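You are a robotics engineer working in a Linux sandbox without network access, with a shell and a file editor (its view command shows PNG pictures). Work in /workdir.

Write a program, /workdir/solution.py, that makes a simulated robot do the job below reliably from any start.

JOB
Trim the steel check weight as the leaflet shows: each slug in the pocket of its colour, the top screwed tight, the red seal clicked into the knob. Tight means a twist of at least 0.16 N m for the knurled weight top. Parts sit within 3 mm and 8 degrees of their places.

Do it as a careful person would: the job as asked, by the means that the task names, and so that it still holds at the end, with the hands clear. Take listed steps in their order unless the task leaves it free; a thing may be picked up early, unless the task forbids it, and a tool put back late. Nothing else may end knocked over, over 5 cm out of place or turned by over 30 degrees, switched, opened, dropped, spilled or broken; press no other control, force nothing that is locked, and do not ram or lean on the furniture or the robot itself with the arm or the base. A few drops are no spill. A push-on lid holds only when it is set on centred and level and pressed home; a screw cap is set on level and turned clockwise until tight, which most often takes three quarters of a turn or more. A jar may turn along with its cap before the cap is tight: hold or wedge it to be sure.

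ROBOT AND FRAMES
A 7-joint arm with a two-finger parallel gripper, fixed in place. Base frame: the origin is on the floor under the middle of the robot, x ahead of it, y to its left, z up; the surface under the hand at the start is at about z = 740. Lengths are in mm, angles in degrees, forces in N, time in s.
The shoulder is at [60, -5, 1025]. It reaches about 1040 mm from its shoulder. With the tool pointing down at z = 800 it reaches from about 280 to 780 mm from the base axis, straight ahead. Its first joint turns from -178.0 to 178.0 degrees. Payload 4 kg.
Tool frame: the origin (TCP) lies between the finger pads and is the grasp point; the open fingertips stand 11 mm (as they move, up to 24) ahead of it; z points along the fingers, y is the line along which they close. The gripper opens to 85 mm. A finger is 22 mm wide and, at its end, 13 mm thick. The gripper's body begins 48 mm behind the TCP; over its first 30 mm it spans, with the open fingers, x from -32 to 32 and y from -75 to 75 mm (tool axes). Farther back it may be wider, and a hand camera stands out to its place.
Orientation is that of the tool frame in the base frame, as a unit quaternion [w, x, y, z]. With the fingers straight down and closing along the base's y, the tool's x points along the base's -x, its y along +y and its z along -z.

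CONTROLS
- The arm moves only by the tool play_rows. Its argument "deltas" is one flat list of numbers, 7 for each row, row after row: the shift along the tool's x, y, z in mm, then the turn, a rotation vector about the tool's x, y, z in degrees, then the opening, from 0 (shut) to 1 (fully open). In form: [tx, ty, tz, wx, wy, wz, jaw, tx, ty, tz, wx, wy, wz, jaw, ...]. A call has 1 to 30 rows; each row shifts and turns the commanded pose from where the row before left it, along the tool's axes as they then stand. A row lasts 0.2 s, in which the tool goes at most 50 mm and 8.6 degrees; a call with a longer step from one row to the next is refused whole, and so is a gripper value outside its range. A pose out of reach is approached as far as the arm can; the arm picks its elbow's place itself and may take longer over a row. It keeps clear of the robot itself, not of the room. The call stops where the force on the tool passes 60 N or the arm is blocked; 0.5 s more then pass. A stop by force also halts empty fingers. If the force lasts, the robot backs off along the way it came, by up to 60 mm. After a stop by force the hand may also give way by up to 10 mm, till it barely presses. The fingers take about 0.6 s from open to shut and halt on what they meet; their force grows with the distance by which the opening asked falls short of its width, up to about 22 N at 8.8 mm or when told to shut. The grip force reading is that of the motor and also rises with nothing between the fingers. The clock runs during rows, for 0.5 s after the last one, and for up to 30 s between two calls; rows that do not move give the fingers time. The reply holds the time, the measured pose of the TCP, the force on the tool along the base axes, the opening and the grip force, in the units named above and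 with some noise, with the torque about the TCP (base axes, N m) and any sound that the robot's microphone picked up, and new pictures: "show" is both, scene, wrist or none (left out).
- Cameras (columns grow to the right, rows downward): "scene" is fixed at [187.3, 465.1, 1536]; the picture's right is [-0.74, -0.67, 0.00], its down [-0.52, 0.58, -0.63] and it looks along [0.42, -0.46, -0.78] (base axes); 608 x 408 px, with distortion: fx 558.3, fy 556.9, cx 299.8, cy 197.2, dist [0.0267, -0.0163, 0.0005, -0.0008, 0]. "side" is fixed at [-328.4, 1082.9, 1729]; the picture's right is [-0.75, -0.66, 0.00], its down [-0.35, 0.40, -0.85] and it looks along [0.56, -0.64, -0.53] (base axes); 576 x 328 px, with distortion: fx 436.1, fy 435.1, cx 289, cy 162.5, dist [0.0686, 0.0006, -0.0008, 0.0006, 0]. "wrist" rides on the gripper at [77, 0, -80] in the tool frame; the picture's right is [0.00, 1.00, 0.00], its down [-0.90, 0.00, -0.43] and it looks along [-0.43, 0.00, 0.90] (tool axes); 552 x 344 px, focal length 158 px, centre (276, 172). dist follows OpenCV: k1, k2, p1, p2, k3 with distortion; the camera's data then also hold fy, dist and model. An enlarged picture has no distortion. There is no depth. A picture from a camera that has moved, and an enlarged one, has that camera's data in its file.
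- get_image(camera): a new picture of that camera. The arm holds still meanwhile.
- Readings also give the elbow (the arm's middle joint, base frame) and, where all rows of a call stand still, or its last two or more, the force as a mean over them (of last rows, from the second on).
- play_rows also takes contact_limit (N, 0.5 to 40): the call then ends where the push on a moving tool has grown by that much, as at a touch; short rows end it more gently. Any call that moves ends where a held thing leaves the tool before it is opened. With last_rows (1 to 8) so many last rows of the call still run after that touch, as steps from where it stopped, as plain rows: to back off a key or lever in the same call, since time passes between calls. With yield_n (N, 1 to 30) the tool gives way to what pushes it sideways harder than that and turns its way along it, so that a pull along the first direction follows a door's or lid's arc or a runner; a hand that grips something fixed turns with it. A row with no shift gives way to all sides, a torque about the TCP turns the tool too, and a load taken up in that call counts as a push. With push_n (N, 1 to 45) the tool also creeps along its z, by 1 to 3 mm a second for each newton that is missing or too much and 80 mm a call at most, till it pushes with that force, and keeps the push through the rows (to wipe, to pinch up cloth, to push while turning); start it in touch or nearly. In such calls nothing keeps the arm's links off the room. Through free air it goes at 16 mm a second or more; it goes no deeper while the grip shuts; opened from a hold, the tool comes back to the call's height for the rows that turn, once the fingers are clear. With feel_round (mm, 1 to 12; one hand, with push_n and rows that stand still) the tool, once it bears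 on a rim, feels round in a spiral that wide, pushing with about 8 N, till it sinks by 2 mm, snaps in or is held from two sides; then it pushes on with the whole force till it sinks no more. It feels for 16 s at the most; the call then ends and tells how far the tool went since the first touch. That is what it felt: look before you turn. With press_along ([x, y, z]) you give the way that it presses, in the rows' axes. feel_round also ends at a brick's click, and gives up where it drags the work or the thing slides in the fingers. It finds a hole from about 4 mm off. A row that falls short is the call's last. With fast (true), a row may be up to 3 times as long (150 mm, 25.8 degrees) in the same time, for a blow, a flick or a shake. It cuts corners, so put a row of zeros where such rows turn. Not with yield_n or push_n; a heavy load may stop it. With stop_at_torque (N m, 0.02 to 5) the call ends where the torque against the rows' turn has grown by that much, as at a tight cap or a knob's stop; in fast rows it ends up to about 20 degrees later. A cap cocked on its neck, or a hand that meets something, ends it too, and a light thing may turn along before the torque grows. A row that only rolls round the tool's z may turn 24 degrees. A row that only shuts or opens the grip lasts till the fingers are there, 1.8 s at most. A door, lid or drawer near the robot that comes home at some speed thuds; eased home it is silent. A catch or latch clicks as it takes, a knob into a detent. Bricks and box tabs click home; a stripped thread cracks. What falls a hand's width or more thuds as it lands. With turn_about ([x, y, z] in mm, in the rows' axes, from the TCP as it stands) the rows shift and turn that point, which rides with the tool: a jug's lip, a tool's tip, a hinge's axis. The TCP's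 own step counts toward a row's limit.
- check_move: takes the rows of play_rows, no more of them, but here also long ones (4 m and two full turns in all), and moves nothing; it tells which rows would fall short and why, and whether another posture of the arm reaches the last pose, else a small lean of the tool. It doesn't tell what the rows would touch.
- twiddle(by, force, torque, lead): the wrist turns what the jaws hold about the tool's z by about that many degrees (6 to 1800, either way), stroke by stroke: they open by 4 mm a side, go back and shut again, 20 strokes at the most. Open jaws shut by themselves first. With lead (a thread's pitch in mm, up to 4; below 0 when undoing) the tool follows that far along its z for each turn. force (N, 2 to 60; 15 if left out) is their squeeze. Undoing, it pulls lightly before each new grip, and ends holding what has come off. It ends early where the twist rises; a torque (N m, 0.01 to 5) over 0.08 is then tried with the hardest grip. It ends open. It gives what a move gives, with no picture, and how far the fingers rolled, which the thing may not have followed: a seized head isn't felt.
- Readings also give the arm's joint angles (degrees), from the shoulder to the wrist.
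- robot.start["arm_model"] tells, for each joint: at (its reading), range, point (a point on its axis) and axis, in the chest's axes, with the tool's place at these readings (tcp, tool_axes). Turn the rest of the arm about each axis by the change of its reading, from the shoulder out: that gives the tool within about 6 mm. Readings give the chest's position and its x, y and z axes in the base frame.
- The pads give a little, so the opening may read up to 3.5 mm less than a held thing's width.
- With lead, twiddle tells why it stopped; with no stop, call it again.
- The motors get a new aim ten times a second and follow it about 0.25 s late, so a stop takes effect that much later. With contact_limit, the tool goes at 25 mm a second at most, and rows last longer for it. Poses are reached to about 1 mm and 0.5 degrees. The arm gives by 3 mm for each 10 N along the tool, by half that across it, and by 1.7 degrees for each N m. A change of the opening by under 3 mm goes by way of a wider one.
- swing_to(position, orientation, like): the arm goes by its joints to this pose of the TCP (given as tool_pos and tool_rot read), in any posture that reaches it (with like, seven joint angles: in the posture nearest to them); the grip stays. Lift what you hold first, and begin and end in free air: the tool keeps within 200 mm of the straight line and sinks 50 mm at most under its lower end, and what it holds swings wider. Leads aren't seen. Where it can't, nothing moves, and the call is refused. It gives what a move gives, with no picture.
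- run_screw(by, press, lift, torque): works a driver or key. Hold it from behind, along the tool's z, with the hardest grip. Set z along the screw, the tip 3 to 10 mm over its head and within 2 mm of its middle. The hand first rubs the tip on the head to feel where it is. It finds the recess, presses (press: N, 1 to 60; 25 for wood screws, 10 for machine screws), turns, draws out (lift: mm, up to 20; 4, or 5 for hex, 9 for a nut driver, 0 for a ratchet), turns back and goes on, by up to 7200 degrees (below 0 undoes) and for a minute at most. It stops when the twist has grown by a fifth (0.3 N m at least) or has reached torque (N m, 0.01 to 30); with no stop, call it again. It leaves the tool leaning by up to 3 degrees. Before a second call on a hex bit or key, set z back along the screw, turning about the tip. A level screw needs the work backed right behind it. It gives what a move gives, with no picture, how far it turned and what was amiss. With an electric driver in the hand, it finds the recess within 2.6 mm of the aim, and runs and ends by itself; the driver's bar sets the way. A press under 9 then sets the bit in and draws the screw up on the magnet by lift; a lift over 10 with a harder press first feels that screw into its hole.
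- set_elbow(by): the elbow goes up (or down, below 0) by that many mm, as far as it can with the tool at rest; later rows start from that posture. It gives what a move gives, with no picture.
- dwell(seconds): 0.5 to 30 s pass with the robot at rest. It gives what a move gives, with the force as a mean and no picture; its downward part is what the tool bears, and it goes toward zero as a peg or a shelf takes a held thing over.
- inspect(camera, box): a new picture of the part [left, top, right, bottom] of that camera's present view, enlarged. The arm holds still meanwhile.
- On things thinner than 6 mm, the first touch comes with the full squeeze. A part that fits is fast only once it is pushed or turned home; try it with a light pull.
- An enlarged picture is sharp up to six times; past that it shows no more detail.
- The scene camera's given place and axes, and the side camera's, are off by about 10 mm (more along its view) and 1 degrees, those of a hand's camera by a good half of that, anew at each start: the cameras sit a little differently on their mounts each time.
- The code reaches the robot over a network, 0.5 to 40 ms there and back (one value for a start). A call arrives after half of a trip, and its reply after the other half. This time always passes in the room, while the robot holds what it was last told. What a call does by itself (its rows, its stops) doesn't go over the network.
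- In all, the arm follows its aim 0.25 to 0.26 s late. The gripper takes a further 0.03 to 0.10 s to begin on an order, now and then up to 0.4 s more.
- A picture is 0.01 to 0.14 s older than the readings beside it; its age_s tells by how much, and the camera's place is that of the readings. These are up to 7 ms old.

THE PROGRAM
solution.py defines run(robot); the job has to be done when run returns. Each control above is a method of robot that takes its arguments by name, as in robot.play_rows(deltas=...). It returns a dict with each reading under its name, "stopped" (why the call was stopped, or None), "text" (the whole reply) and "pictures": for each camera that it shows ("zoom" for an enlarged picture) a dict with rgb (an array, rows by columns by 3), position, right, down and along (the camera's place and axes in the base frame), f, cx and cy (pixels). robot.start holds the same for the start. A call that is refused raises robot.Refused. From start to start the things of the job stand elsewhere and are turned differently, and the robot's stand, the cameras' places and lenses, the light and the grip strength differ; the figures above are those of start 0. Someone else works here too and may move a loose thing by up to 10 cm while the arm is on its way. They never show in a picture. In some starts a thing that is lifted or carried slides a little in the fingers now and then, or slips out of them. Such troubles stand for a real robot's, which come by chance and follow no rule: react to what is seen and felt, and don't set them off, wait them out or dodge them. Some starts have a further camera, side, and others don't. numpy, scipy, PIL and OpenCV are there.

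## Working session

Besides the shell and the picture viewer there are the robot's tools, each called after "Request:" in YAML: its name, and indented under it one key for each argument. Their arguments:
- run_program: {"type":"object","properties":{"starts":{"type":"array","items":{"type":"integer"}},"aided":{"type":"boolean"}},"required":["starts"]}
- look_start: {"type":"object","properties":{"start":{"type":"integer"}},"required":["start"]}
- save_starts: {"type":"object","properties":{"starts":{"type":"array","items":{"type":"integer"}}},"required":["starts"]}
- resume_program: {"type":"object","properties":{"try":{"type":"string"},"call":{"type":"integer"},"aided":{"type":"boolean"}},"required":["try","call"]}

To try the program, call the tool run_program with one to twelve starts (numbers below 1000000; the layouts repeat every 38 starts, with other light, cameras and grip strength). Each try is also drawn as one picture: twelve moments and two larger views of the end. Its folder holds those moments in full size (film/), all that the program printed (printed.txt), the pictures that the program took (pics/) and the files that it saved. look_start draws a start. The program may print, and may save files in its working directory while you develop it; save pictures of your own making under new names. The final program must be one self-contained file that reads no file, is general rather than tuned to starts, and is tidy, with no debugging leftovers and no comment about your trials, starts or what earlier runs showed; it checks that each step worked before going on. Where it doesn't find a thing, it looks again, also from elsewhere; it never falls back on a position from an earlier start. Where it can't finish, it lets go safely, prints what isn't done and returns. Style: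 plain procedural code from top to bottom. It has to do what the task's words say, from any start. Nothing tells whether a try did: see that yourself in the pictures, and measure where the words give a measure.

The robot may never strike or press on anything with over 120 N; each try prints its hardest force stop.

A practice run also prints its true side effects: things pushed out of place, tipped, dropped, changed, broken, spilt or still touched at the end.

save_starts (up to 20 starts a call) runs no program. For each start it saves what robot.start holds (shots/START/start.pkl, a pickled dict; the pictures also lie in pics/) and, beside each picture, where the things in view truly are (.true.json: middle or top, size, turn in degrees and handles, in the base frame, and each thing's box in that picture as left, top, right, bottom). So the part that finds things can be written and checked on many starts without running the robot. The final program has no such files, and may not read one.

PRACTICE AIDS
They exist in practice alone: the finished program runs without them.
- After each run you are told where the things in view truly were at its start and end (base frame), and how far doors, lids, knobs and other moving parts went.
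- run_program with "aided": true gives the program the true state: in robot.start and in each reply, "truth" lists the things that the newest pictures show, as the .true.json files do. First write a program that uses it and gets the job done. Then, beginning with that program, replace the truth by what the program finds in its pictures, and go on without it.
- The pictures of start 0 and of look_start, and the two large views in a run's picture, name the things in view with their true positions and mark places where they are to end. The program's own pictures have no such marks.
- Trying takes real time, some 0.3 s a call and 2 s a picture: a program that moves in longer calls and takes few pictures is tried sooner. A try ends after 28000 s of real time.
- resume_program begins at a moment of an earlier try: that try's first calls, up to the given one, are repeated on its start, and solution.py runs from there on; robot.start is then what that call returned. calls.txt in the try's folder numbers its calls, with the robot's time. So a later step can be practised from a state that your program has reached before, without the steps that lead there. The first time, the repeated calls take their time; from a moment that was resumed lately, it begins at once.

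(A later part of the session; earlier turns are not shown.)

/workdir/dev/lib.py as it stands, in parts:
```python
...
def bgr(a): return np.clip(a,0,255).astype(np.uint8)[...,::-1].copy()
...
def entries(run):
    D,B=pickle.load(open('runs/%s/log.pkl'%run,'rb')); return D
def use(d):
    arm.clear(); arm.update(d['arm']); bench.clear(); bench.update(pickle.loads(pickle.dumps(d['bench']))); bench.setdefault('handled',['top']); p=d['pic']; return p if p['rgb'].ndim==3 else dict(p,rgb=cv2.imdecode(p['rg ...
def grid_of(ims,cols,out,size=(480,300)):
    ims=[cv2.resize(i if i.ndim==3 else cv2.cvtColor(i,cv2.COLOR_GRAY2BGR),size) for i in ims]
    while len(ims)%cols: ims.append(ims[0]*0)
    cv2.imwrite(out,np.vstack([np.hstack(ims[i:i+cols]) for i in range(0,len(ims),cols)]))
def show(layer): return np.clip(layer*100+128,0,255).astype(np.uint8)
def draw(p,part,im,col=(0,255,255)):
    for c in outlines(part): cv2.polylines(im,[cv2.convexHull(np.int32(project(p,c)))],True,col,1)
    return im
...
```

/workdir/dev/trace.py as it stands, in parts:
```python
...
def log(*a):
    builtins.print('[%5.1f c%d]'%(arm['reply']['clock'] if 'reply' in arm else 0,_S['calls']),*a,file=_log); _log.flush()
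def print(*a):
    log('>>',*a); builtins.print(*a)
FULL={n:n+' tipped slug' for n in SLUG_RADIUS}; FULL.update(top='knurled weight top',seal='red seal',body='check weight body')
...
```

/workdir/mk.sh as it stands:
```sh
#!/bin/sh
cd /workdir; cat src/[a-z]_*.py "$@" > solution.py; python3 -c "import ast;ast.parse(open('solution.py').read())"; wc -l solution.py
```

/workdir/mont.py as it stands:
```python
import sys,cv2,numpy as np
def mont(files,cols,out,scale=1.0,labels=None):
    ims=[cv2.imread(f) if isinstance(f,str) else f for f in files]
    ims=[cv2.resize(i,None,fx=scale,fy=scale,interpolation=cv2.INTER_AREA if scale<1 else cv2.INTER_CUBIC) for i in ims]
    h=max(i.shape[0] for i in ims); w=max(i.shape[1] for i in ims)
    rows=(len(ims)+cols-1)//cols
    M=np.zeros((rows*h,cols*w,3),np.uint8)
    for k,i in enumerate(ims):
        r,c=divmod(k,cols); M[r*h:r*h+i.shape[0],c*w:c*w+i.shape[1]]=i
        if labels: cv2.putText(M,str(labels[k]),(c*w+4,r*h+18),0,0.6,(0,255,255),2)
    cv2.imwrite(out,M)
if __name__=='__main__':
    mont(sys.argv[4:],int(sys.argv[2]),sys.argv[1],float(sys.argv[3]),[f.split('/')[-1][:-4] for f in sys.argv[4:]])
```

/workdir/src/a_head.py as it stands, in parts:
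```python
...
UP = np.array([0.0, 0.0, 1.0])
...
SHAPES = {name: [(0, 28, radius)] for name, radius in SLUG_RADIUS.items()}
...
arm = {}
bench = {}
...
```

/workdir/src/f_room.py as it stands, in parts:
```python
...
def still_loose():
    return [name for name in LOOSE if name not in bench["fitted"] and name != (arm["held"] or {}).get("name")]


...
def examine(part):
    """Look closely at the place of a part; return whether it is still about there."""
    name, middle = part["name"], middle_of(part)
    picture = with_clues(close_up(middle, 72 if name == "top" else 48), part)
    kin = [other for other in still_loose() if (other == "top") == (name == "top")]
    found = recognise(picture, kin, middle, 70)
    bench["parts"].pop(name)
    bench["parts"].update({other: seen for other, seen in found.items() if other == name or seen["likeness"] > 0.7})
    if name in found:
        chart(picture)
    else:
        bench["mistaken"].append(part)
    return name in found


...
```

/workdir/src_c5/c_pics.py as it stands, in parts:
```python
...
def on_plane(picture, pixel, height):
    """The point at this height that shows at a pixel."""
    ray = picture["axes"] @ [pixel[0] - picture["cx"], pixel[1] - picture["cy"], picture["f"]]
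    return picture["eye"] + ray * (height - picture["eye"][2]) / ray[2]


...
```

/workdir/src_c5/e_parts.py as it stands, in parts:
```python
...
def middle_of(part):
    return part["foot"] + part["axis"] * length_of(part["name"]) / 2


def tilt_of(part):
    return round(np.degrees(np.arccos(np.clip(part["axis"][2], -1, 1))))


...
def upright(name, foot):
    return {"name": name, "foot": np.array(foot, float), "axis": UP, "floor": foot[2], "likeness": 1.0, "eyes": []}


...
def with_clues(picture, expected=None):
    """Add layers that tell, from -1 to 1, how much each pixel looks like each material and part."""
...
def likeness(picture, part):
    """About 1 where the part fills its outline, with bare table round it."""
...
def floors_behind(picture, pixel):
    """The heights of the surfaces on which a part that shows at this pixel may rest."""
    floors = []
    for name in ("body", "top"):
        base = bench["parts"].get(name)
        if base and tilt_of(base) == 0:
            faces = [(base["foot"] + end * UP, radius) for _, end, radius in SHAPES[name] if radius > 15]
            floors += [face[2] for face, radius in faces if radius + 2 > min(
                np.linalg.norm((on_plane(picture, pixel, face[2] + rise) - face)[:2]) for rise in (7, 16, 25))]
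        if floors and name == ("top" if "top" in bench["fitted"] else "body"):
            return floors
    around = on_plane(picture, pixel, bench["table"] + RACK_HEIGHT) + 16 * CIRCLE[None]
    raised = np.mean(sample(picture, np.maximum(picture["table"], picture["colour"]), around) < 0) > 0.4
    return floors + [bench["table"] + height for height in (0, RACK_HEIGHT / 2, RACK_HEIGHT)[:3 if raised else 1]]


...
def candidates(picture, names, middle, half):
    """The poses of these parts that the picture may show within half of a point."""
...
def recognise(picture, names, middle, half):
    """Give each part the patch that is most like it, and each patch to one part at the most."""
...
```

Request:
run_program:
  starts: [38,39,40,41,42,43,44,45,47,48,49,50]
  aided: true

```text
start 38: the program ran to its end; ended at 396 s after 314 calls; force stops 0; side effects: none; picture: runs/031_start38/film.png
truly, at the start (base frame, mm): red tipped slug middle [510.0, 212.0, 754.0], turned 158.0 degrees; blue tipped slug middle [606.0, 30.0, 754.0], turned 55.0 degrees; green tipped slug middle [699.0, 99.0, 754.0], turned -95.0 degrees; yellow tipped slug middle [663.0, 187.0, 754.0], turned 7.0 degrees; knurled weight top middle [559.0, -54.0, 768.0], turned -49.0 degrees; red seal middle [461.0, 236.0, 748.0], turned 119.0 degrees; red plug middle [215.0, -370.0, 747.0], turned 90.0 degrees
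truly, at the end (base frame, mm): red tipped slug middle [598.0, 152.0, 834.0], turned -172.0 degrees; blue tipped slug middle [598.0, 127.0, 834.0], turned 94.0 degrees; green tipped slug middle [572.0, 127.0, 834.0], turned -97.0 degrees; yellow tipped slug middle [572.0, 153.0, 834.0], turned 5.0 degrees; knurled weight top middle [585.0, 140.0, 852.0], turned -35.0 degrees; red seal middle [585.0, 140.0, 882.0], turned 102.0 degrees; check weight body middle [585.0, 140.0, 788.0], turned -90.0 degrees; slug holder middle [595.0, 290.0, 747.0], turned -90.0 degrees; check weight leaflet middle [870.0, 97.0, 873.0], turned -91.0 degrees
The top was screwed on by 3.0 turns, to 0.42 N m.
Done: the slugs are in their pockets, the top is tight and the seal has clicked in.

start 39: the program ran to its end; ended at 399 s after 308 calls; force stops 0; side effects: none; picture: runs/031_start39/film.png
truly, at the start (base frame, mm): red tipped slug middle [489.0, 151.0, 754.0], turned -69.0 degrees; blue tipped slug middle [669.0, 212.0, 754.0], turned -142.0 degrees; green tipped slug middle [538.0, 211.0, 754.0], turned 73.0 degrees; yellow tipped slug middle [459.0, 214.0, 754.0], turned 75.0 degrees; knurled weight top middle [638.0, -15.0, 768.0], turned -105.0 degrees; red seal middle [481.0, 25.0, 748.0], turned 70.0 degrees; red plug middle [215.0, -370.0, 747.0], turned 90.0 degrees
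truly, at the end (base frame, mm): red tipped slug middle [598.0, 152.0, 834.0], turned -68.0 degrees; blue tipped slug middle [597.0, 128.0, 834.0], turned -139.0 degrees; green tipped slug middle [572.0, 127.0, 834.0], turned 115.0 degrees; yellow tipped slug middle [573.0, 153.0, 834.0], turned 61.0 degrees; knurled weight top middle [585.0, 140.0, 852.0], turned -90.0 degrees; red seal middle [585.0, 140.0, 882.0], turned 19.0 degrees; check weight body middle [585.0, 140.0, 788.0], turned -90.0 degrees; check weight leaflet middle [832.0, 131.0, 873.0], turned -91.0 degrees; slug holder middle [595.0, 290.0, 747.0], turned -90.0 degrees
The top was screwed on by 3.0 turns, to 0.34 N m.
Done: the slugs are in their pockets, the top is tight and the seal has clicked in.

start 40: the program ran to its end; ended at 388 s after 289 calls; force stops 0; side effects: none; picture: runs/031_start40/film.png
truly, at the start (base frame, mm): red tipped slug middle [596.0, 137.0, 754.0], turned 78.0 degrees; blue tipped slug middle [736.0, 273.0, 754.0], turned -131.0 degrees; green tipped slug middle [547.0, 301.0, 754.0], turned -58.0 degrees; yellow tipped slug middle [608.0, 372.0, 754.0], turned -1.0 degrees; knurled weight top middle [736.0, -21.0, 768.0], turned 55.0 degrees; red seal middle [770.0, 412.0, 748.0], turned 70.0 degrees; red plug middle [315.0, -320.0, 747.0], turned 90.0 degrees
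truly, at the end (base frame, mm): red tipped slug middle [698.0, 202.0, 834.0], turned 80.0 degrees; blue tipped slug middle [697.0, 177.0, 834.0], turned -153.0 degrees; green tipped slug middle [672.0, 178.0, 834.0], turned -89.0 degrees; yellow tipped slug middle [672.0, 203.0, 834.0], turned -9.0 degrees; knurled weight top middle [685.0, 190.0, 852.0], turned 72.0 degrees; red seal middle [685.0, 190.0, 882.0], turned 100.0 degrees; check weight body middle [685.0, 190.0, 788.0], turned -90.0 degrees; check weight leaflet middle [920.0, 138.0, 873.0], turned -90.0 degrees; slug holder middle [695.0, 340.0, 747.0], turned -90.0 degrees
Trying the green slug again: the fingers shut to 0 mm at the green slug
The top was screwed on by 3.0 turns, to 0.34 N m.
Done: the slugs are in their pockets, the top is tight and the seal has clicked in.

start 41: the program ran to its end; ended at 880 s after 605 calls; force stops 0; side effects: none; picture: runs/031_start41/film.png
truly, at the start (base frame, mm): red tipped slug middle [724.0, 43.0, 754.0], turned 155.0 degrees; blue tipped slug middle [867.0, 288.0, 754.0], turned -78.0 degrees; green tipped slug middle [552.0, 68.0, 754.0], turned 150.0 degrees; yellow tipped slug middle [690.0, 172.0, 754.0], turned -66.0 degrees; knurled weight top middle [675.0, -50.0, 768.0], turned -50.0 degrees; red seal middle [766.0, 70.0, 748.0], turned -46.0 degrees; check weight body middle [635.0, 90.0, 788.0], turned -90.0 degrees; slug holder middle [645.0, 240.0, 747.0], turned -90.0 degrees
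truly, at the end (base frame, mm): red tipped slug middle [647.0, 102.0, 834.0], turned -29.0 degrees; green tipped slug middle [623.0, 77.0, 834.0], turned 142.0 degrees; knurled weight top middle [635.0, 90.0, 852.0], turned -44.0 degrees; red seal middle [635.0, 90.0, 882.0], turned -69.0 degrees; check weight body middle [635.0, 90.0, 788.0], turned -90.0 degrees; slug holder middle [645.0, 240.0, 747.0], turned -90.0 degrees; check weight leaflet middle [904.0, 48.0, 873.0], turned -87.0 degrees
Trying the red slug again: the red slug has left the fingers
Trying the red slug again: the fingers shut to 0 mm at the red slug
Trying the red slug again: the fingers shut to 0 mm at the red slug
Trying the red slug again: the fingers shut to 21 mm at the red slug
Trying the blue slug again: the blue slug has left the fingers
Trying the blue slug again: the blue slug has left the fingers
Trying the top again: the top has left the fingers
The top was screwed on by 3.0 turns, to 0.34 N m.
Done: the slugs are in their pockets, the top is tight and the seal has clicked in.

start 42: the program ran to its end; ended at 418 s after 321 calls; force stops 0; side effects: none; picture: runs/031_start42/film.png
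truly, at the start (base frame, mm): red tipped slug middle [647.0, 369.0, 754.0], turned 74.0 degrees; blue tipped slug middle [617.0, 245.0, 754.0], turned -47.0 degrees; green tipped slug middle [671.0, 226.0, 754.0], turned -34.0 degrees; yellow tipped slug middle [497.0, 110.0, 754.0], turned 111.0 degrees; knurled weight top middle [479.0, 174.0, 768.0], turned -175.0 degrees; red seal middle [575.0, 62.0, 748.0], turned 79.0 degrees; pan carrier middle [525.0, 505.0, 748.0], turned -85.0 degrees; slug holder middle [595.0, 290.0, 747.0], turned -90.0 degrees; check weight body middle [585.0, 140.0, 788.0], turned -90.0 degrees
truly, at the end (base frame, mm): red tipped slug middle [597.0, 153.0, 834.0], turned 59.0 degrees; blue tipped slug middle [597.0, 128.0, 834.0], turned -106.0 degrees; green tipped slug middle [572.0, 127.0, 834.0], turned -36.0 degrees; yellow tipped slug middle [572.0, 153.0, 834.0], turned 116.0 degrees; knurled weight top middle [585.0, 140.0, 852.0], turned 170.0 degrees; red seal middle [585.0, 140.0, 882.0], turned 58.0 degrees; check weight body middle [585.0, 140.0, 788.0], turned -90.0 degrees; slug holder middle [595.0, 290.0, 747.0], turned -90.0 degrees; check weight leaflet middle [868.0, 146.0, 873.0], turned -91.0 degrees
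The top was screwed on by 3.0 turns, to 0.47 N m.
Done: the slugs are in their pockets, the top is tight and the seal has clicked in.

start 43: the program ran to its end; ended at 409 s after 316 calls; force stops 0; side effects: none; picture: runs/031_start43/film.png
truly, at the start (base frame, mm): red tipped slug middle [433.0, 529.0, 754.0], turned 105.0 degrees; blue tipped slug middle [592.0, 393.0, 754.0], turned 61.0 degrees; green tipped slug middle [317.0, 384.0, 754.0], turned -144.0 degrees; yellow tipped slug middle [470.0, 569.0, 754.0], turned 50.0 degrees; knurled weight top middle [590.0, 473.0, 768.0], turned 174.0 degrees; red seal middle [320.0, 466.0, 748.0], turned -17.0 degrees; slug holder middle [260.0, 445.0, 747.0], turned 0.0 degrees; check weight body middle [410.0, 435.0, 788.0], turned 0.0 degrees; pan carrier middle [45.0, 375.0, 748.0], turned 5.0 degrees; round pan middle [55.0, 540.0, 753.0], turned 90.0 degrees; check weight leaflet middle [391.0, 703.0, 873.0], turned -1.0 degrees
truly, at the end (base frame, mm): red tipped slug middle [397.0, 448.0, 834.0], turned -142.0 degrees; blue tipped slug middle [423.0, 447.0, 834.0], turned 63.0 degrees; green tipped slug middle [422.0, 422.0, 834.0], turned -156.0 degrees; yellow tipped slug middle [397.0, 423.0, 834.0], turned 60.0 degrees; knurled weight top middle [410.0, 435.0, 852.0], turned 176.0 degrees; red seal middle [410.0, 435.0, 882.0], turned -102.0 degrees; check weight body middle [410.0, 435.0, 788.0], turned 0.0 degrees; slug holder middle [260.0, 445.0, 747.0], turned 0.0 degrees; check weight leaflet middle [391.0, 703.0, 873.0], turned -1.0 degrees
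Trying the red slug again: the red slug has left the fingers
The top was screwed on by 3.0 turns, to 0.50 N m.
Done: the slugs are in their pockets, the top is tight and the seal has clicked in.

start 44: the program ran to its end; ended at 434 s after 363 calls; force stops 0; side effects: none; picture: runs/031_start44/film.png
truly, at the start (base frame, mm): red tipped slug middle [460.0, 117.0, 754.0], turned 161.0 degrees; blue tipped slug middle [564.0, 178.0, 754.0], turned 67.0 degrees; green tipped slug middle [512.0, 351.0, 754.0], turned -63.0 degrees; yellow tipped slug middle [640.0, 177.0, 754.0], turned 34.0 degrees; knurled weight top middle [564.0, -28.0, 768.0], turned 117.0 degrees; red seal middle [655.0, 81.0, 748.0], turned -77.0 degrees; check weight body middle [585.0, 90.0, 788.0], turned -90.0 degrees
truly, at the end (base frame, mm): red tipped slug middle [598.0, 102.0, 834.0], turned -156.0 degrees; blue tipped slug middle [597.0, 78.0, 834.0], turned -18.0 degrees; green tipped slug middle [572.0, 78.0, 834.0], turned -100.0 degrees; yellow tipped slug middle [573.0, 103.0, 834.0], turned 17.0 degrees; knurled weight top middle [585.0, 90.0, 852.0], turned 127.0 degrees; red seal middle [585.0, 90.0, 882.0], turned -36.0 degrees; check weight body middle [585.0, 90.0, 788.0], turned -90.0 degrees; slug holder middle [595.0, 240.0, 747.0], turned -90.0 degrees; check weight leaflet middle [850.0, 45.0, 873.0], turned -88.0 degrees
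The top was screwed on by 3.0 turns, to 0.39 N m.
Done: the slugs are in their pockets, the top is tight and the seal has clicked in.

start 45: the program ran to its end; ended at 710 s after 749 calls; force stops 0; side effects: none; picture: runs/031_start45/film.png
truly, at the start (base frame, mm): red tipped slug middle [463.0, 199.0, 754.0], turned 166.0 degrees; blue tipped slug middle [560.0, 314.0, 754.0], turned -67.0 degrees; green tipped slug middle [653.0, 241.0, 754.0], turned -169.0 degrees; yellow tipped slug middle [642.0, 114.0, 754.0], turned -8.0 degrees; knurled weight top middle [649.0, -29.0, 768.0], turned -31.0 degrees; red seal middle [510.0, 397.0, 748.0], turned 81.0 degrees; pan carrier middle [226.0, 375.0, 748.0], turned -40.0 degrees; round pan middle [350.0, 484.0, 753.0], turned 45.0 degrees; slug holder middle [428.0, 272.0, 747.0], turned -45.0 degrees; balance base middle [95.0, 562.0, 768.0], turned -45.0 degrees; display module middle [260.0, 617.0, 751.0], turned -45.0 degrees; pan pad middle [202.0, 676.0, 749.0], turned -45.0 degrees; check weight body middle [527.0, 159.0, 788.0], turned -45.0 degrees; pan pad middle [163.0, 707.0, 749.0], turned -45.0 degrees
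truly, at the end (base frame, mm): red tipped slug middle [527.0, 177.0, 834.0], turned -159.0 degrees; blue tipped slug middle [545.0, 159.0, 834.0], turned -80.0 degrees; green tipped slug middle [526.0, 142.0, 834.0], turned -162.0 degrees; knurled weight top middle [527.0, 159.0, 852.0], turned -15.0 degrees; red seal middle [527.0, 159.0, 882.0], turned 53.0 degrees; check weight body middle [527.0, 159.0, 788.0], turned -45.0 degrees; slug holder middle [428.0, 272.0, 747.0], turned -45.0 degrees; check weight leaflet middle [724.0, 366.0, 873.0], turned -46.0 degrees
Trying the red slug again: the red slug was not found
Trying the red slug again: the red slug was not found
Trying the red slug again: the red slug was not found
Trying the red slug again: the red slug was not found
Trying the red slug again: the red slug was not found
The top was screwed on by 3.0 turns, to 0.38 N m.
Done: the slugs are in their pockets, the top is tight and the seal has clicked in.

start 47: the program ran to its end; ended at 399 s after 314 calls; force stops 0; side effects: none; picture: runs/031_start47/film.png
truly, at the start (base frame, mm): red tipped slug middle [361.0, -267.0, 754.0], turned 134.0 degrees; blue tipped slug middle [698.0, -104.0, 754.0], turned 118.0 degrees; green tipped slug middle [591.0, -355.0, 754.0], turned -13.0 degrees; yellow tipped slug middle [378.0, -325.0, 754.0], turned 104.0 degrees; knurled weight top middle [425.0, -414.0, 768.0], turned -103.0 degrees; red seal middle [526.0, -197.0, 748.0], turned -161.0 degrees
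truly, at the end (base frame, mm): red tipped slug middle [530.0, -315.0, 834.0], turned 145.0 degrees; blue tipped slug middle [513.0, -332.0, 834.0], turned 98.0 degrees; green tipped slug middle [495.0, -315.0, 834.0], turned -27.0 degrees; yellow tipped slug middle [513.0, -296.0, 834.0], turned 117.0 degrees; knurled weight top middle [513.0, -315.0, 852.0], turned -93.0 degrees; red seal middle [513.0, -315.0, 882.0], turned -151.0 degrees; check weight body middle [513.0, -315.0, 788.0], turned -135.0 degrees; check weight leaflet middle [683.0, -507.0, 873.0], turned -136.0 degrees; slug holder middle [626.0, -215.0, 747.0], turned -135.0 degrees
The top was screwed on by 3.0 turns, to 0.47 N m.
Done: the slugs are in their pockets, the top is tight and the seal has clicked in.

start 48: the program ran to its end; ended at 539 s after 413 calls; force stops 0; side effects: none; picture: runs/031_start48/film.png
truly, at the start (base frame, mm): red tipped slug middle [688.0, 162.0, 754.0], turned -162.0 degrees; blue tipped slug middle [635.0, 394.0, 754.0], turned 36.0 degrees; green tipped slug middle [474.0, 173.0, 754.0], turned -121.0 degrees; yellow tipped slug middle [500.0, 400.0, 754.0], turned 110.0 degrees; knurled weight top middle [514.0, -34.0, 768.0], turned -2.0 degrees; red seal middle [459.0, 234.0, 748.0], turned -65.0 degrees; check weight body middle [585.0, 140.0, 788.0], turned -90.0 degrees; slug holder middle [595.0, 290.0, 747.0], turned -90.0 degrees; pan carrier middle [525.0, 505.0, 748.0], turned -85.0 degrees
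truly, at the end (base frame, mm): red tipped slug middle [597.0, 153.0, 834.0], turned -161.0 degrees; blue tipped slug middle [597.0, 128.0, 834.0], turned -158.0 degrees; green tipped slug middle [572.0, 128.0, 834.0], turned -138.0 degrees; yellow tipped slug middle [572.0, 153.0, 834.0], turned 81.0 degrees; knurled weight top middle [585.0, 140.0, 852.0], turned 12.0 degrees; red seal middle [584.0, 140.0, 883.0], turned -95.0 degrees; check weight body middle [585.0, 140.0, 788.0], turned -91.0 degrees; slug holder middle [595.0, 290.0, 747.0], turned -90.0 degrees; check weight leaflet middle [867.0, 124.0, 873.0], turned -88.0 degrees
Trying the blue slug again: the blue slug has left the fingers
Trying the blue slug again: the blue slug has left the fingers
Trying the yellow slug again: the yellow slug has left the fingers
The top was screwed on by 3.0 turns, to 0.33 N m.
Done: the slugs are in their pockets, the top is tight and the seal has clicked in.

start 49: the program ran to its end; ended at 605 s after 436 calls; force stops 0; side effects: none; picture: runs/031_start49/film.png
truly, at the start (base frame, mm): red tipped slug middle [472.0, 397.0, 754.0], turned -73.0 degrees; blue tipped slug middle [661.0, 137.0, 754.0], turned -55.0 degrees; green tipped slug middle [527.0, 356.0, 754.0], turned 90.0 degrees; yellow tipped slug middle [536.0, 10.0, 754.0], turned -144.0 degrees; knurled weight top middle [520.0, -122.0, 768.0], turned -149.0 degrees; red seal middle [650.0, 188.0, 748.0], turned -142.0 degrees; check weight body middle [535.0, 140.0, 788.0], turned -90.0 degrees; slug holder middle [545.0, 290.0, 747.0], turned -90.0 degrees; check weight leaflet middle [807.0, 112.0, 873.0], turned -92.0 degrees
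truly, at the end (base frame, mm): red tipped slug middle [547.0, 152.0, 834.0], turned 138.0 degrees; blue tipped slug middle [547.0, 128.0, 834.0], turned -67.0 degrees; green tipped slug middle [523.0, 127.0, 834.0], turned 77.0 degrees; yellow tipped slug middle [523.0, 152.0, 834.0], turned -100.0 degrees; knurled weight top middle [535.0, 140.0, 852.0], turned -114.0 degrees; red seal middle [535.0, 140.0, 882.0], turned 124.0 degrees; check weight body middle [535.0, 140.0, 788.0], turned -90.0 degrees; slug holder middle [545.0, 290.0, 747.0], turned -90.0 degrees; check weight leaflet middle [807.0, 112.0, 873.0], turned -92.0 degrees
Trying the red slug again: the red slug has left the fingers
The top was screwed on by 3.0 turns, to 0.41 N m.
Done: the slugs are in their pockets, the top is tight and the seal has clicked in.

start 50: the program ran to its end; ended at 437 s after 353 calls; force stops 0; side effects: none; picture: runs/031_start50/film.png
truly, at the start (base frame, mm): red tipped slug middle [500.0, 274.0, 754.0], turned -159.0 degrees; blue tipped slug middle [478.0, 207.0, 754.0], turned 78.0 degrees; green tipped slug middle [676.0, 283.0, 754.0], turned 127.0 degrees; yellow tipped slug middle [706.0, 249.0, 754.0], turned 123.0 degrees; knurled weight top middle [673.0, -41.0, 768.0], turned 179.0 degrees; red seal middle [598.0, 37.0, 748.0], turned -150.0 degrees; pan carrier middle [525.0, 555.0, 748.0], turned -85.0 degrees
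truly, at the end (base frame, mm): red tipped slug middle [597.0, 202.0, 834.0], turned -139.0 degrees; blue tipped slug middle [598.0, 177.0, 834.0], turned 64.0 degrees; green tipped slug middle [573.0, 177.0, 834.0], turned 152.0 degrees; yellow tipped slug middle [573.0, 203.0, 834.0], turned 103.0 degrees; knurled weight top middle [585.0, 190.0, 852.0], turned -161.0 degrees; red seal middle [585.0, 190.0, 882.0], turned -131.0 degrees; check weight body middle [585.0, 190.0, 788.0], turned -90.0 degrees; slug holder middle [595.0, 340.0, 747.0], turned -90.0 degrees; check weight leaflet middle [855.0, 188.0, 873.0], turned -85.0 degrees
Trying the green slug again: the green slug has left the fingers
The top was screwed on by 3.0 turns, to 0.34 N m.
Done: the slugs are in their pockets, the top is tight and the seal has clicked in.
```

```bash
cd /workdir && head -150 runs/031_start45/log.txt | grep -v "see \(top\|seal\|blue\|green\|yellow\)" | cut -c1-180 | head -70; grep -n "see red" runs/031_start45/log.txt | cut -c1-160
```

```text
[ 36.7 c32] calib [-5.0, 3.2, -3.99, -0.11, -0.31, -0.56] [526.7 158.6 836.3] [0.9399999976158142, 0.9900000095367432, 1.0700000524520874]
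[ 39.8 c40] leaflets [array([746.2, 394.7, 830.3]), array([459.1, 723.8, 830.3])] green 0.111
[ 39.8 c40]   see red mid [464.2 200.  754.3] ax [0.0, 0.0, 1.0] q 0.88 n1 err [1.2 1.  0.3] tilt 0
[ 82.5 c99] >> Trying the red slug again: the red slug was not found
[ 82.5 c100]    joints set_elbow [35.1, 12.1, 20.4, 95.8, -6.5, 52.9, 6.0] [ 527.2  159.1 1051.2   18.8   20. ]
[ 87.4 c103]   proud red None
[ 90.3 c111]   see red mid [464.2 199.7 754.3] ax [0.0, 0.0, 1.0] q 0.92 n5 err [1.2 0.7 0.3] tilt 0
[132.4 c170]   see red mid [467.5 198.5 769.3] ax [0.0, 0.0, 1.0] q 0.37 n1 err [ 4.5 -0.5 15.3] tilt 0
[176.3 c229] >> Trying the red slug again: the red slug was not found
[180.4 c232]   proud red None
[183.3 c240]   see red mid [464.4 199.7 754.3] ax [0.0, 0.0, 1.0] q 0.95 n5 err [1.4 0.7 0.3] tilt 0
6:[ 39.8 c40]   see red mid [464.2 200.  754.3] ax [0.0, 0.0, 1.0] q 0.88 n1 err [1.2 1.  0.3] tilt 0
50:[ 90.3 c111]   see red mid [464.2 199.7 754.3] ax [0.0, 0.0, 1.0] q 0.92 n5 err [1.2 0.7 0.3] tilt 0
88:[132.4 c170]   see red mid [467.5 198.5 769.3] ax [0.0, 0.0, 1.0] q 0.37 n1 err [ 4.5 -0.5 15.3] tilt 0
129:[183.3 c240]   see red mid [464.4 199.7 754.3] ax [0.0, 0.0, 1.0] q 0.95 n5 err [1.4 0.7 0.3] tilt 0
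173:[233.3 c311]   see red mid [464.  199.8 754.3] ax [0.0, 0.0, 1.0] q 0.92 n5 err [1.  0.8 0.3] tilt 0
216:[287.8 c382]   see red mid [464.1 199.8 754.3] ax [0.0, 0.0, 1.0] q 0.93 n6 err [1.1 0.8 0.3] tilt 0
255:[332.6 c441]   see red mid [467.3 198.8 769.3] ax [0.0, 0.0, 1.0] q 0.35 n1 err [ 4.3 -0.2 15.3] tilt 0
299:[385.6 c512]   see red mid [464.5 199.8 754.3] ax [0.0, 0.0, 1.0] q 0.97 n7 err [1.5 0.8 0.3] tilt 0
300:[391.5 c515]   see red mid [463.4 198.5 754.3] ax [0.0, 0.0, 1.0] q 1.00 n8 err [ 0.4 -0.5  0.3] tilt 0
301:[393.1 c517]   see red mid [463.4 198.5 754.3] ax [0.0, 0.0, 1.0] q 1.02 n8 err [ 0.4 -0.5  0.3] tilt 0
```

```bash
cd /workdir && grep -v "see \(top\|seal\|blue\|green\|yellow\)" runs/031_start41/log.txt | cut -c1-180 | head -70
```

```text
[ 39.3 c32] calib [-1.54, -3.13, 6.25, -0.04, 0.5, 0.32] [634.8  90.4 836. ] [1.0099999904632568, 0.9800000190734863, 1.0]
[ 42.5 c40] leaflets [array([937.1,  45.5, 830. ])] green 0.109
[ 42.5 c40]   see red mid [725.2  43.3 754. ] ax [0.0, 0.0, 1.0] q 0.82 n1 err [1.2 0.3 0. ] tilt 0
[ 48.9 c43]   see red mid [724.3  43.4 754. ] ax [0.0, 0.0, 1.0] q 1.01 n2 err [0.3 0.4 0. ] tilt 0
[ 51.9 c46]   see red mid [724.1  43.5 754. ] ax [0.0, 0.0, 1.0] q 1.01 n2 err [0.1 0.5 0. ] tilt 0
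[ 53.4 c48]   see red mid [724.   43.3 754. ] ax [0.0, 0.0, 1.0] q 1.01 n2 err [0.  0.3 0. ] tilt 0
[ 57.1 c50]   feel False [-0.5  0.4  0.5]
[ 59.8 c52] picked red [723.7  43.6 818.5  -0.    0. ] held [ 0.4 -0.  43.9] w 18.7 cpu 4.2
[ 59.8 c52]   approach [ 9.9  0.1 16. ]
[ 59.8 c53]    stop: row 7: the held thing left the tool; th None [721.4, 44.5, 893.9] [-0.7, 0.9, 1.1] [-0.11, 0.03, 0.02]
[ 63.9 c54] >> Trying the red slug again: the red slug has left the fingers
[ 67.7 c58]   proud red None
[ 70.6 c66]   see red mid [727.7 167.6 749.5] ax [-0.8, -0.59, 0.0] q 0.66 n1 err [ 0.7 -0.4 -0.5] tilt 90
[ 77.1 c69]   see red mid [726.9 167.9 749.5] ax [0.82, 0.57, 0.0] q 0.77 n2 err [-0.1 -0.1 -0.5] tilt 90
[ 83.1 c72]   see red mid [726.6 168.  749.5] ax [0.81, 0.58, 0.0] q 0.70 n3 err [-0.4  0.  -0.5] tilt 90
[ 91.0 c75]   see red mid [727.  168.  749.5] ax [0.82, 0.57, 0.0] q 0.89 n4 err [-0.   0.  -0.5] tilt 90
[ 93.2 c77]   see red mid [727.  168.1 749.5] ax [-0.82, -0.58, 0.0] q 0.90 n4 err [-0.   0.1 -0.5] tilt 90
[ 95.2 c79]    stop: row 6: the force on the tool changed by None [740.2, 175.8, 778.9] [-1.2, -1.1, 1.8] [-0.03, 0.02, 0.01]
[ 97.0 c79]   feel True [ 1.  -0.9  9.9]
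[102.0 c82] >> Trying the red slug again: the fingers shut to 0 mm at the red slug
[105.1 c85]   proud red None
[108.0 c93]   see red mid [732.4 161.9 749.5] ax [0.82, 0.58, 0.0] q 0.75 n1 err [ 0.4  0.9 -0.5] tilt 90
[114.7 c96]   see red mid [732.6 161.8 749.5] ax [0.82, 0.58, 0.0] q 0.79 n2 err [ 0.6  0.8 -0.5] tilt 90
[121.0 c99]   see red mid [732.2 161.8 749.5] ax [0.79, 0.61, 0.0] q 0.91 n3 err [ 0.2  0.8 -0.5] tilt 90
[130.7 c102]   see red mid [732.4 161.6 749.5] ax [0.82, 0.57, 0.0] q 0.76 n3 err [ 0.4  0.6 -0.5] tilt 90
[134.1 c104]   see red mid [732.4 161.6 749.5] ax [0.82, 0.57, 0.0] q 0.77 n3 err [ 0.4  0.6 -0.5] tilt 90
[140.1 c107]   feel False [-0.2 -0.4 -0.5]
[145.1 c110] >> Trying the red slug again: the fingers shut to 0 mm at the red slug
[148.2 c113]   proud red None
[163.1 c137]   see red mid [691.1  71.1 749.5] ax [-0.01, -1.0, 0.0] q 0.61 n1 err [ 1.1  1.1 -0.5] tilt 90
[169.5 c140]   see red mid [690.4  70.3 749.5] ax [0.01, 1.0, 0.0] q 0.80 n2 err [ 0.4  0.3 -0.5] tilt 90
[173.7 c143]   see red mid [690.1  70.1 749.5] ax [-0.0, 1.0, 0.0] q 0.72 n3 err [ 0.1  0.1 -0.5] tilt 90
[182.5 c146]   see red mid [690.2  69.6 749.5] ax [0.02, 1.0, 0.0] q 0.80 n4 err [ 0.2 -0.4 -0.5] tilt 90
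[188.7 c148]   see red mid [690.4  69.7 749.5] ax [0.02, 1.0, 0.0] q 0.81 n4 err [ 0.4 -0.3 -0.5] tilt 90
[198.1 c151]   feel False [-0.6  0.6 -1.2]
[203.6 c154] >> Trying the red slug again: the fingers shut to 21 mm at the red slug
[203.6 c155]    joints set_elbow [-2.4, 68.8, 8.1, 35.2, -23.5, 88.5, -51.7] [704.1  37.1 809.8 -61.  -20. ]
[209.3 c158]   proud red None
[225.1 c182]   see red mid [695.9  74.9 749.5] ax [-0.31, 0.95, 0.0] q 0.61 n1 err [ 0.9  0.9 -0.5] tilt 90
[230.5 c185]   see red mid [695.3  74.4 749.5] ax [-0.32, 0.95, 0.0] q 0.76 n2 err [ 0.3  0.4 -0.5] tilt 90
[234.7 c188]   see red mid [695.2  74.1 749.5] ax [-0.33, 0.94, 0.0] q 0.90 n3 err [ 0.2  0.1 -0.5] tilt 90
[245.8 c191]   see red mid [695.   74.2 749.5] ax [0.34, -0.94, 0.0] q 0.81 n4 err [-0.   0.2 -0.5] tilt 90
[250.8 c193]   see red mid [695.   74.3 749.5] ax [-0.33, 0.94, 0.0] q 0.82 n4 err [ 0.   0.3 -0.5] tilt 90
[257.6 c195]   feel False [-0.  -0.1 -0. ]
[260.2 c197] picked red [705.6  55.9 802.9 124.3  20. ] held [26.5  0.  29.2] w 19.2 cpu 19.2
[260.2 c197]   approach None
[268.9 c200]    stop: row 17: the force on the tool changed b None [577.8, -154.6, 768.2] [-0.4, -0.2, 1.2] [0.03, -0.01, 0.04]
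[272.8 c200]   feel True [-0.4 -0.2  8.1] foot [ -45.2 -232.7  -86.6]
[275.6 c202] set down [ 567.2 -165.4  810.7   45.6   19.4] cpu 1.1
[280.9 c205]   see red mid [ 596.2 -142.   749.5] ax [0.73, 0.68, 0.0] q 1.00 n1 err [ 0.2 -0.   0.5] tilt 90
[282.2 c207]   see red mid [ 596.  -142.3  749.5] ax [-0.73, -0.68, 0.0] q 0.99 n1 err [-0.  -0.3  0.5] tilt 90
[285.9 c209]   feel False [-0.1  0.6  0. ]
[288.5 c211] picked red [ 578.4 -158.2  798.5   42.7   60. ] held [ 6.8 -0.  39.6] w 18.6 cpu 0.9
[288.5 c211]   approach [ 69.9 -30.   10.5]
[293.6 c214]   hold [ 6.8 -0.  39.6] -30.0 red mid [623.8  35.4 878.7] ax [0.0, -0.0, 1.0] q 0.00 n0 err [-0.2  0.4  0.7] tilt 1
[293.6 c215]   mouth [-0.06, -0.09, 0.0]
[293.6 c215]   approach [ 69.9 -30.   10.5]
[302.1 c222]   feel False [-0.2 -0.2 -0.2] foot [ -0.4  -0.3 -10.7]
[308.9 c227]   proud red 0.0
[317.1 c234]   feel False [-0.4 -0.  -0.2]
[319.8 c236] picked green [549.9  68.1 818.2  15.    5. ] held [-1.7  0.  42.9] w 15.5 cpu 1.1
[319.8 c236]   approach [ 7.9  5.  16. ]
[323.5 c239]   hold [-2.2  0.  45.7] 5.7 green mid [552.7  66.9 874.5] ax [0.01, 0.0, 1.0] q 0.00 n0 err [-0.3 -0.1 -0.5] tilt 0
[323.5 c240]   mouth [-0.22, -0.4, 0.0]
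[323.5 c240]   approach [ 7.9  5.7 16. ]
[328.9 c243]   feel False [ 0.1 -0.1 -0.8] foot [ -0.1  -0.3 -16.8]
[333.9 c248]   proud green -1.5
[345.5 c256]   feel False [-0.6  0.1  0. ]
[348.1 c258] >> Trying the blue slug again: the blue slug has left the fingers
[349.7 c260]    joints set_elbow [43.7, 82.6, 27.5, 31.3, 37.8, 53.7, -94.4] [852.4 296.8 808.3 -30.   60. ]
```

```bash
cd /workdir && cat > t.py <<'E'
exec(open('dev/lib.py').read())
D=entries('031_start45'); ims=[]
for d in D:
    if d.get('expected') is not None and d['expected']['name']=='red' and d['calls']<520:
        p=use(d); e=d['expected']; print(d['calls'],arm['pose'],middle_of(e),e['floor'])
        q=with_clues(p,e); c=candidates(q,['red'],middle_of(e),70)
        print('   ',[(middle_of(x).round(1).tolist(),tilt_of(x),round(x['likeness'],2)) for x in c], 'true', likeness(q,upright('red',[463,199,740.3])))
        if d['calls']<120 or d['calls']>510: ims+=[draw(p,e,bgr(p['rgb'])),show(q['colour']),show(q['red','wall'])]
grid_of(ims,3,'v/a.png')
E
python3 t.py
```

```text
43 [457.92 201.17 828.64 -15.     5.  ] [464.18 199.98 754.33] 740.3250409911642
    [] true 0.9229368436364065
114 [458.88 201.25 828.09 -15.     5.  ] [464.2  199.65 754.33] 740.3250409911642
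    [] true 0.926309052168264
173 [459.41 224.7  844.35 105.97 -20.  ] [467.45 198.5  769.33] 755.3250409911642
    [([463.5, 198.4, 754.3], 0, np.float64(1.01)), ([463.5, 198.4, 754.3], 0, np.float64(1.01)), ([464.6, 194.0, 749.8], 90, np.float64(0.22))] true 0.9581091897617451
243 [459.08 200.24 827.74 -15.     5.  ] [464.38 199.73 754.33] 740.3250409911642
    [] true 0.8887705731376894
314 [458.63 200.84 827.54 -15.     5.  ] [463.98 199.83 754.33] 740.3250409911642
    [] true 0.887187716709892
385 [458.93 200.88 828.14 -15.     5.  ] [464.08 199.8  754.33] 740.3250409911642
    [] true 0.9029589597898959
444 [460.18 225.   844.4  106.01 -20.  ] [467.3  198.81 769.33] 755.3250409911642
    [([463.7, 198.6, 754.3], 0, np.float64(1.01)), ([463.6, 198.6, 754.3], 0, np.float64(1.01)), ([464.7, 194.2, 749.8], 90, np.float64(0.23))] true 0.9538259842324341
515 [453.51 203.13 826.92 -15.    10.  ] [464.54 199.77 754.33] 740.3250409911642
    [([463.4, 198.5, 754.3], 0, np.float64(1.0))] true 0.9292788556306222
517 [452.74 201.74 826.97 -15.    10.  ] [463.39 198.49 754.33] 740.3250409911642
    [([463.4, 198.5, 754.3], 0, np.float64(1.0))] true 0.9391558832520583
```

View /workdir/v/a.png

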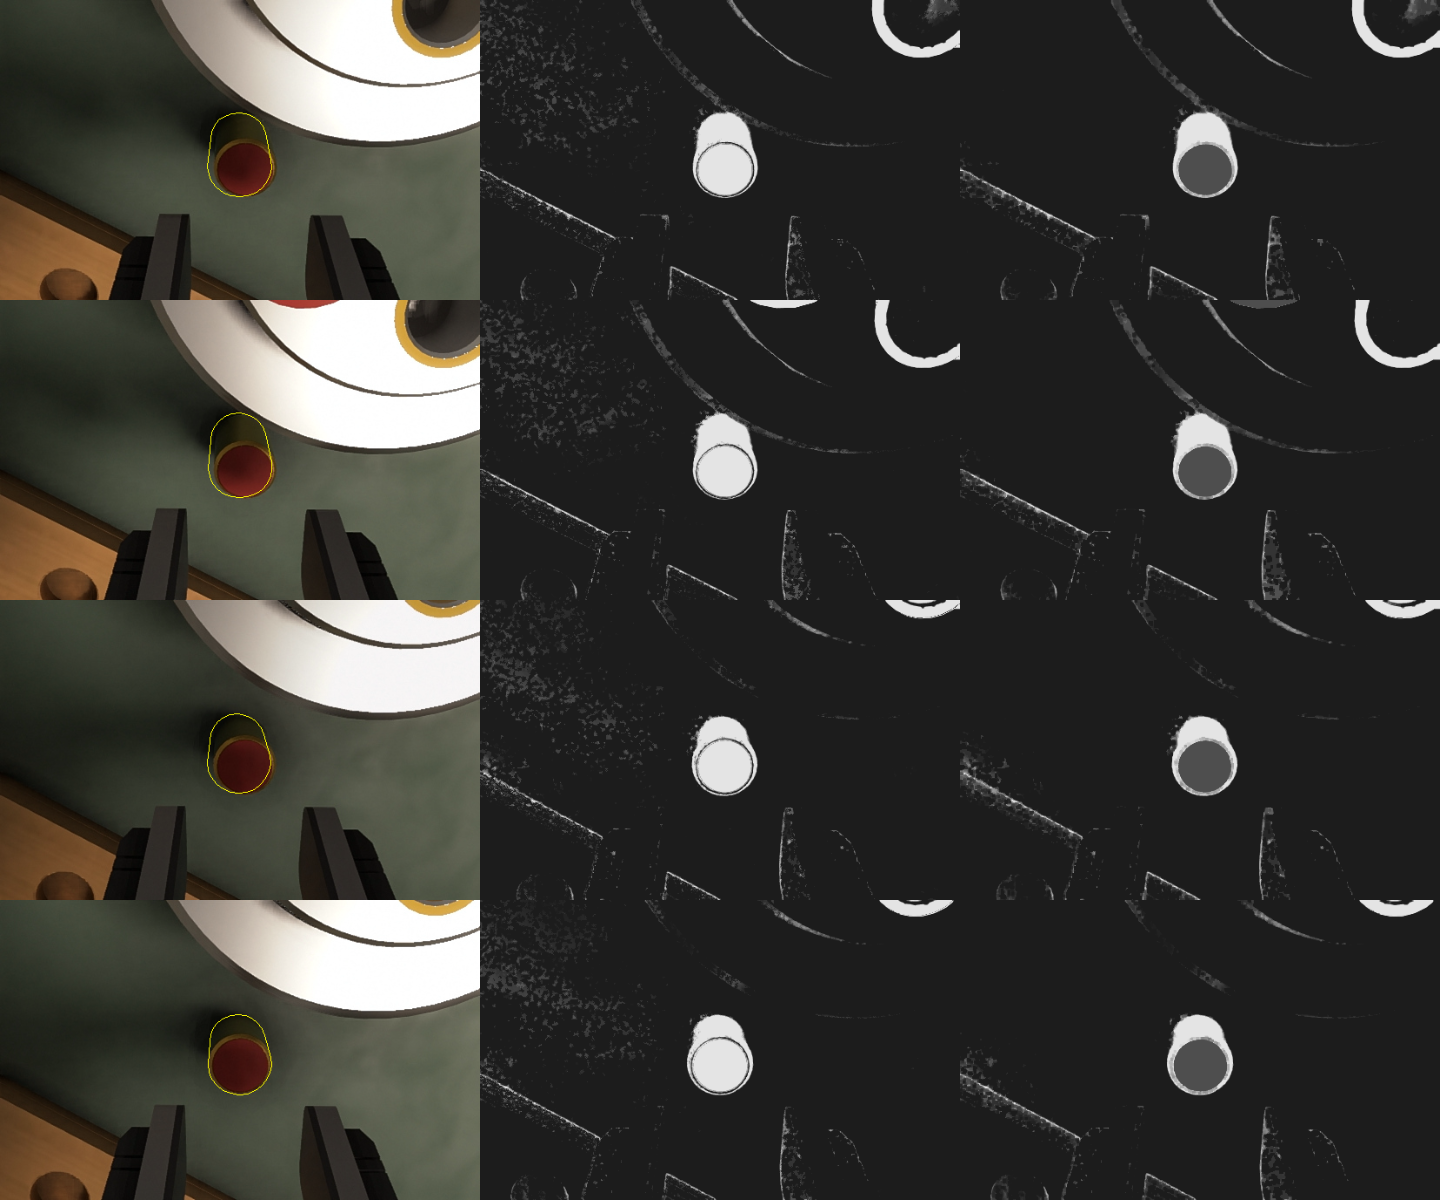

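```bash
cd /workdir && cat > t2.py <<'E'
from dev.ed import *
cut('e','    floors = []\n    for name in ("body", "top"):','    around = on_plane','''    floors = []
    for name in ("body", "top"):
        base = bench["parts"].get(name)
        for _, end, radius in SHAPES[name] if base and tilt_of(base) == 0 else ():
            face = base["foot"] + end * UP
            misses = [np.hypot(*(on_plane(picture, pixel, face[2] + rise) - face)[:2]) for rise in (0, 7, 16, 25)]
            if radius > 15 and min(misses) < radius + 2:
                floors.append(face[2])
            if name == "body" and misses[0] < radius:
                floors.append(None)
    if None in floors:
        return [floor for floor in floors if floor is not None]
''')
E
cat > t2.py <<'E'
from dev.ed import *
cut('e','    floors = []\n    for name in ("body", "top"):','    around = on_plane','''    floors, table_hidden = [], False
    for name in ("body", "top"):
        base = bench["parts"].get(name)
        for _, end, radius in SHAPES[name] if base and tilt_of(base) == 0 else ():
            face = base["foot"] + end * UP
            misses = [np.hypot(*(on_plane(picture, pixel, face[2] + rise) - face)[:2]) for rise in (0, 7, 16, 25)]
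            table_hidden |= name in bench["fitted"] and misses[0] < radius
            if radius > 15 and min(misses) < radius + 2:
                floors.append(face[2])
    if table_hidden:
        return floors
''')
sub('f','''        bench["mistaken"].append(part)
''','''        bench["mistaken"].append(part)
        bench["failed poses"].append(arm["pose"].copy())
''')
E
python3 t2.py && python3 t.py
```

```text
43 [457.92 201.17 828.64 -15.     5.  ] [464.18 199.98 754.33] 740.3250409911642
    [([463.6, 198.5, 754.3], 0, np.float64(1.0))] true 0.9229368436364065
114 [458.88 201.25 828.09 -15.     5.  ] [464.2  199.65 754.33] 740.3250409911642
    [([463.6, 198.5, 754.3], 0, np.float64(0.98))] true 0.926309052168264
173 [459.41 224.7  844.35 105.97 -20.  ] [467.45 198.5  769.33] 755.3250409911642
    [([463.5, 198.4, 754.3], 0, np.float64(1.01)), ([463.5, 198.4, 754.3], 0, np.float64(1.01)), ([464.6, 194.0, 749.8], 90, np.float64(0.22))] true 0.9581091897617451
243 [459.08 200.24 827.74 -15.     5.  ] [464.38 199.73 754.33] 740.3250409911642
    [([463.6, 198.6, 754.3], 0, np.float64(0.94))] true 0.8887705731376894
314 [458.63 200.84 827.54 -15.     5.  ] [463.98 199.83 754.33] 740.3250409911642
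    [([463.5, 198.3, 754.3], 0, np.float64(0.98))] true 0.887187716709892
385 [458.93 200.88 828.14 -15.     5.  ] [464.08 199.8  754.33] 740.3250409911642
    [([463.5, 198.3, 754.3], 0, np.float64(0.98))] true 0.9029589597898959
444 [460.18 225.   844.4  106.01 -20.  ] [467.3  198.81 769.33] 755.3250409911642
    [([463.7, 198.6, 754.3], 0, np.float64(1.01)), ([463.6, 198.6, 754.3], 0, np.float64(1.01)), ([464.7, 194.2, 749.8], 90, np.float64(0.23))] true 0.9538259842324341
515 [453.51 203.13 826.92 -15.    10.  ] [464.54 199.77 754.33] 740.3250409911642
    [([463.4, 198.5, 754.3], 0, np.float64(1.0))] true 0.9292788556306222
517 [452.74 201.74 826.97 -15.    10.  ] [463.39 198.49 754.33] 740.3250409911642
    [([463.4, 198.5, 754.3], 0, np.float64(1.0))] true 0.9391558832520583
```

```bash
cd /workdir && cat > dev/regress.py <<'E'
exec(open('dev/lib.py').read())
import collections
cv2.setNumThreads(1)
stat=collections.defaultdict(list)
for run in sorted(sum((glob.glob('runs/%s_start*'%r) for r in sys.argv[1:]),[])):
    if not os.path.exists(run+'/log.pkl'): continue
    last=None
    for d in entries(run[5:]):
        e=d.get('expected')
        if e is None or d['arm']['held']: continue
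        t=d['truth'].get(FULL[e['name']])
        if t is None or np.linalg.norm(middle_of(e)-t['centre'])>30: continue
        if last is not None and abs(last-d['arm']['pose']).max()<4: continue
        last=d['arm']['pose'].copy()
        p=use(d); bench['sightings']=[]; bench['mistaken']=[]
        q=with_clues(p,e); name=e['name']
        kin=[o for o in still_loose() if (o=='top')==(name=='top')]
        f=recognise(q,kin,middle_of(e),70).get(name)
        err=np.inf if f is None else np.linalg.norm(middle_of(f)-t['centre'])
        stat[name,t['tilt']>20].append(err)
        if err>(4 if name=='top' else 2.5): print(run,d['calls'],name,t['centre'],t['tilt'],'->',None if f is None else (middle_of(f),tilt_of(f),round(f['likeness'],2)),flush=True)
for k,v in sorted(stat.items()): v=np.array(v); print(k,len(v),'bad',(v>2.5).sum(),'median %.2f'%np.median(v))
E
./mk.sh dev/trace.py; nohup python3 dev/regress.py 028 031 > v/regress.txt 2>&1 &
```

```text
1573 solution.py
```

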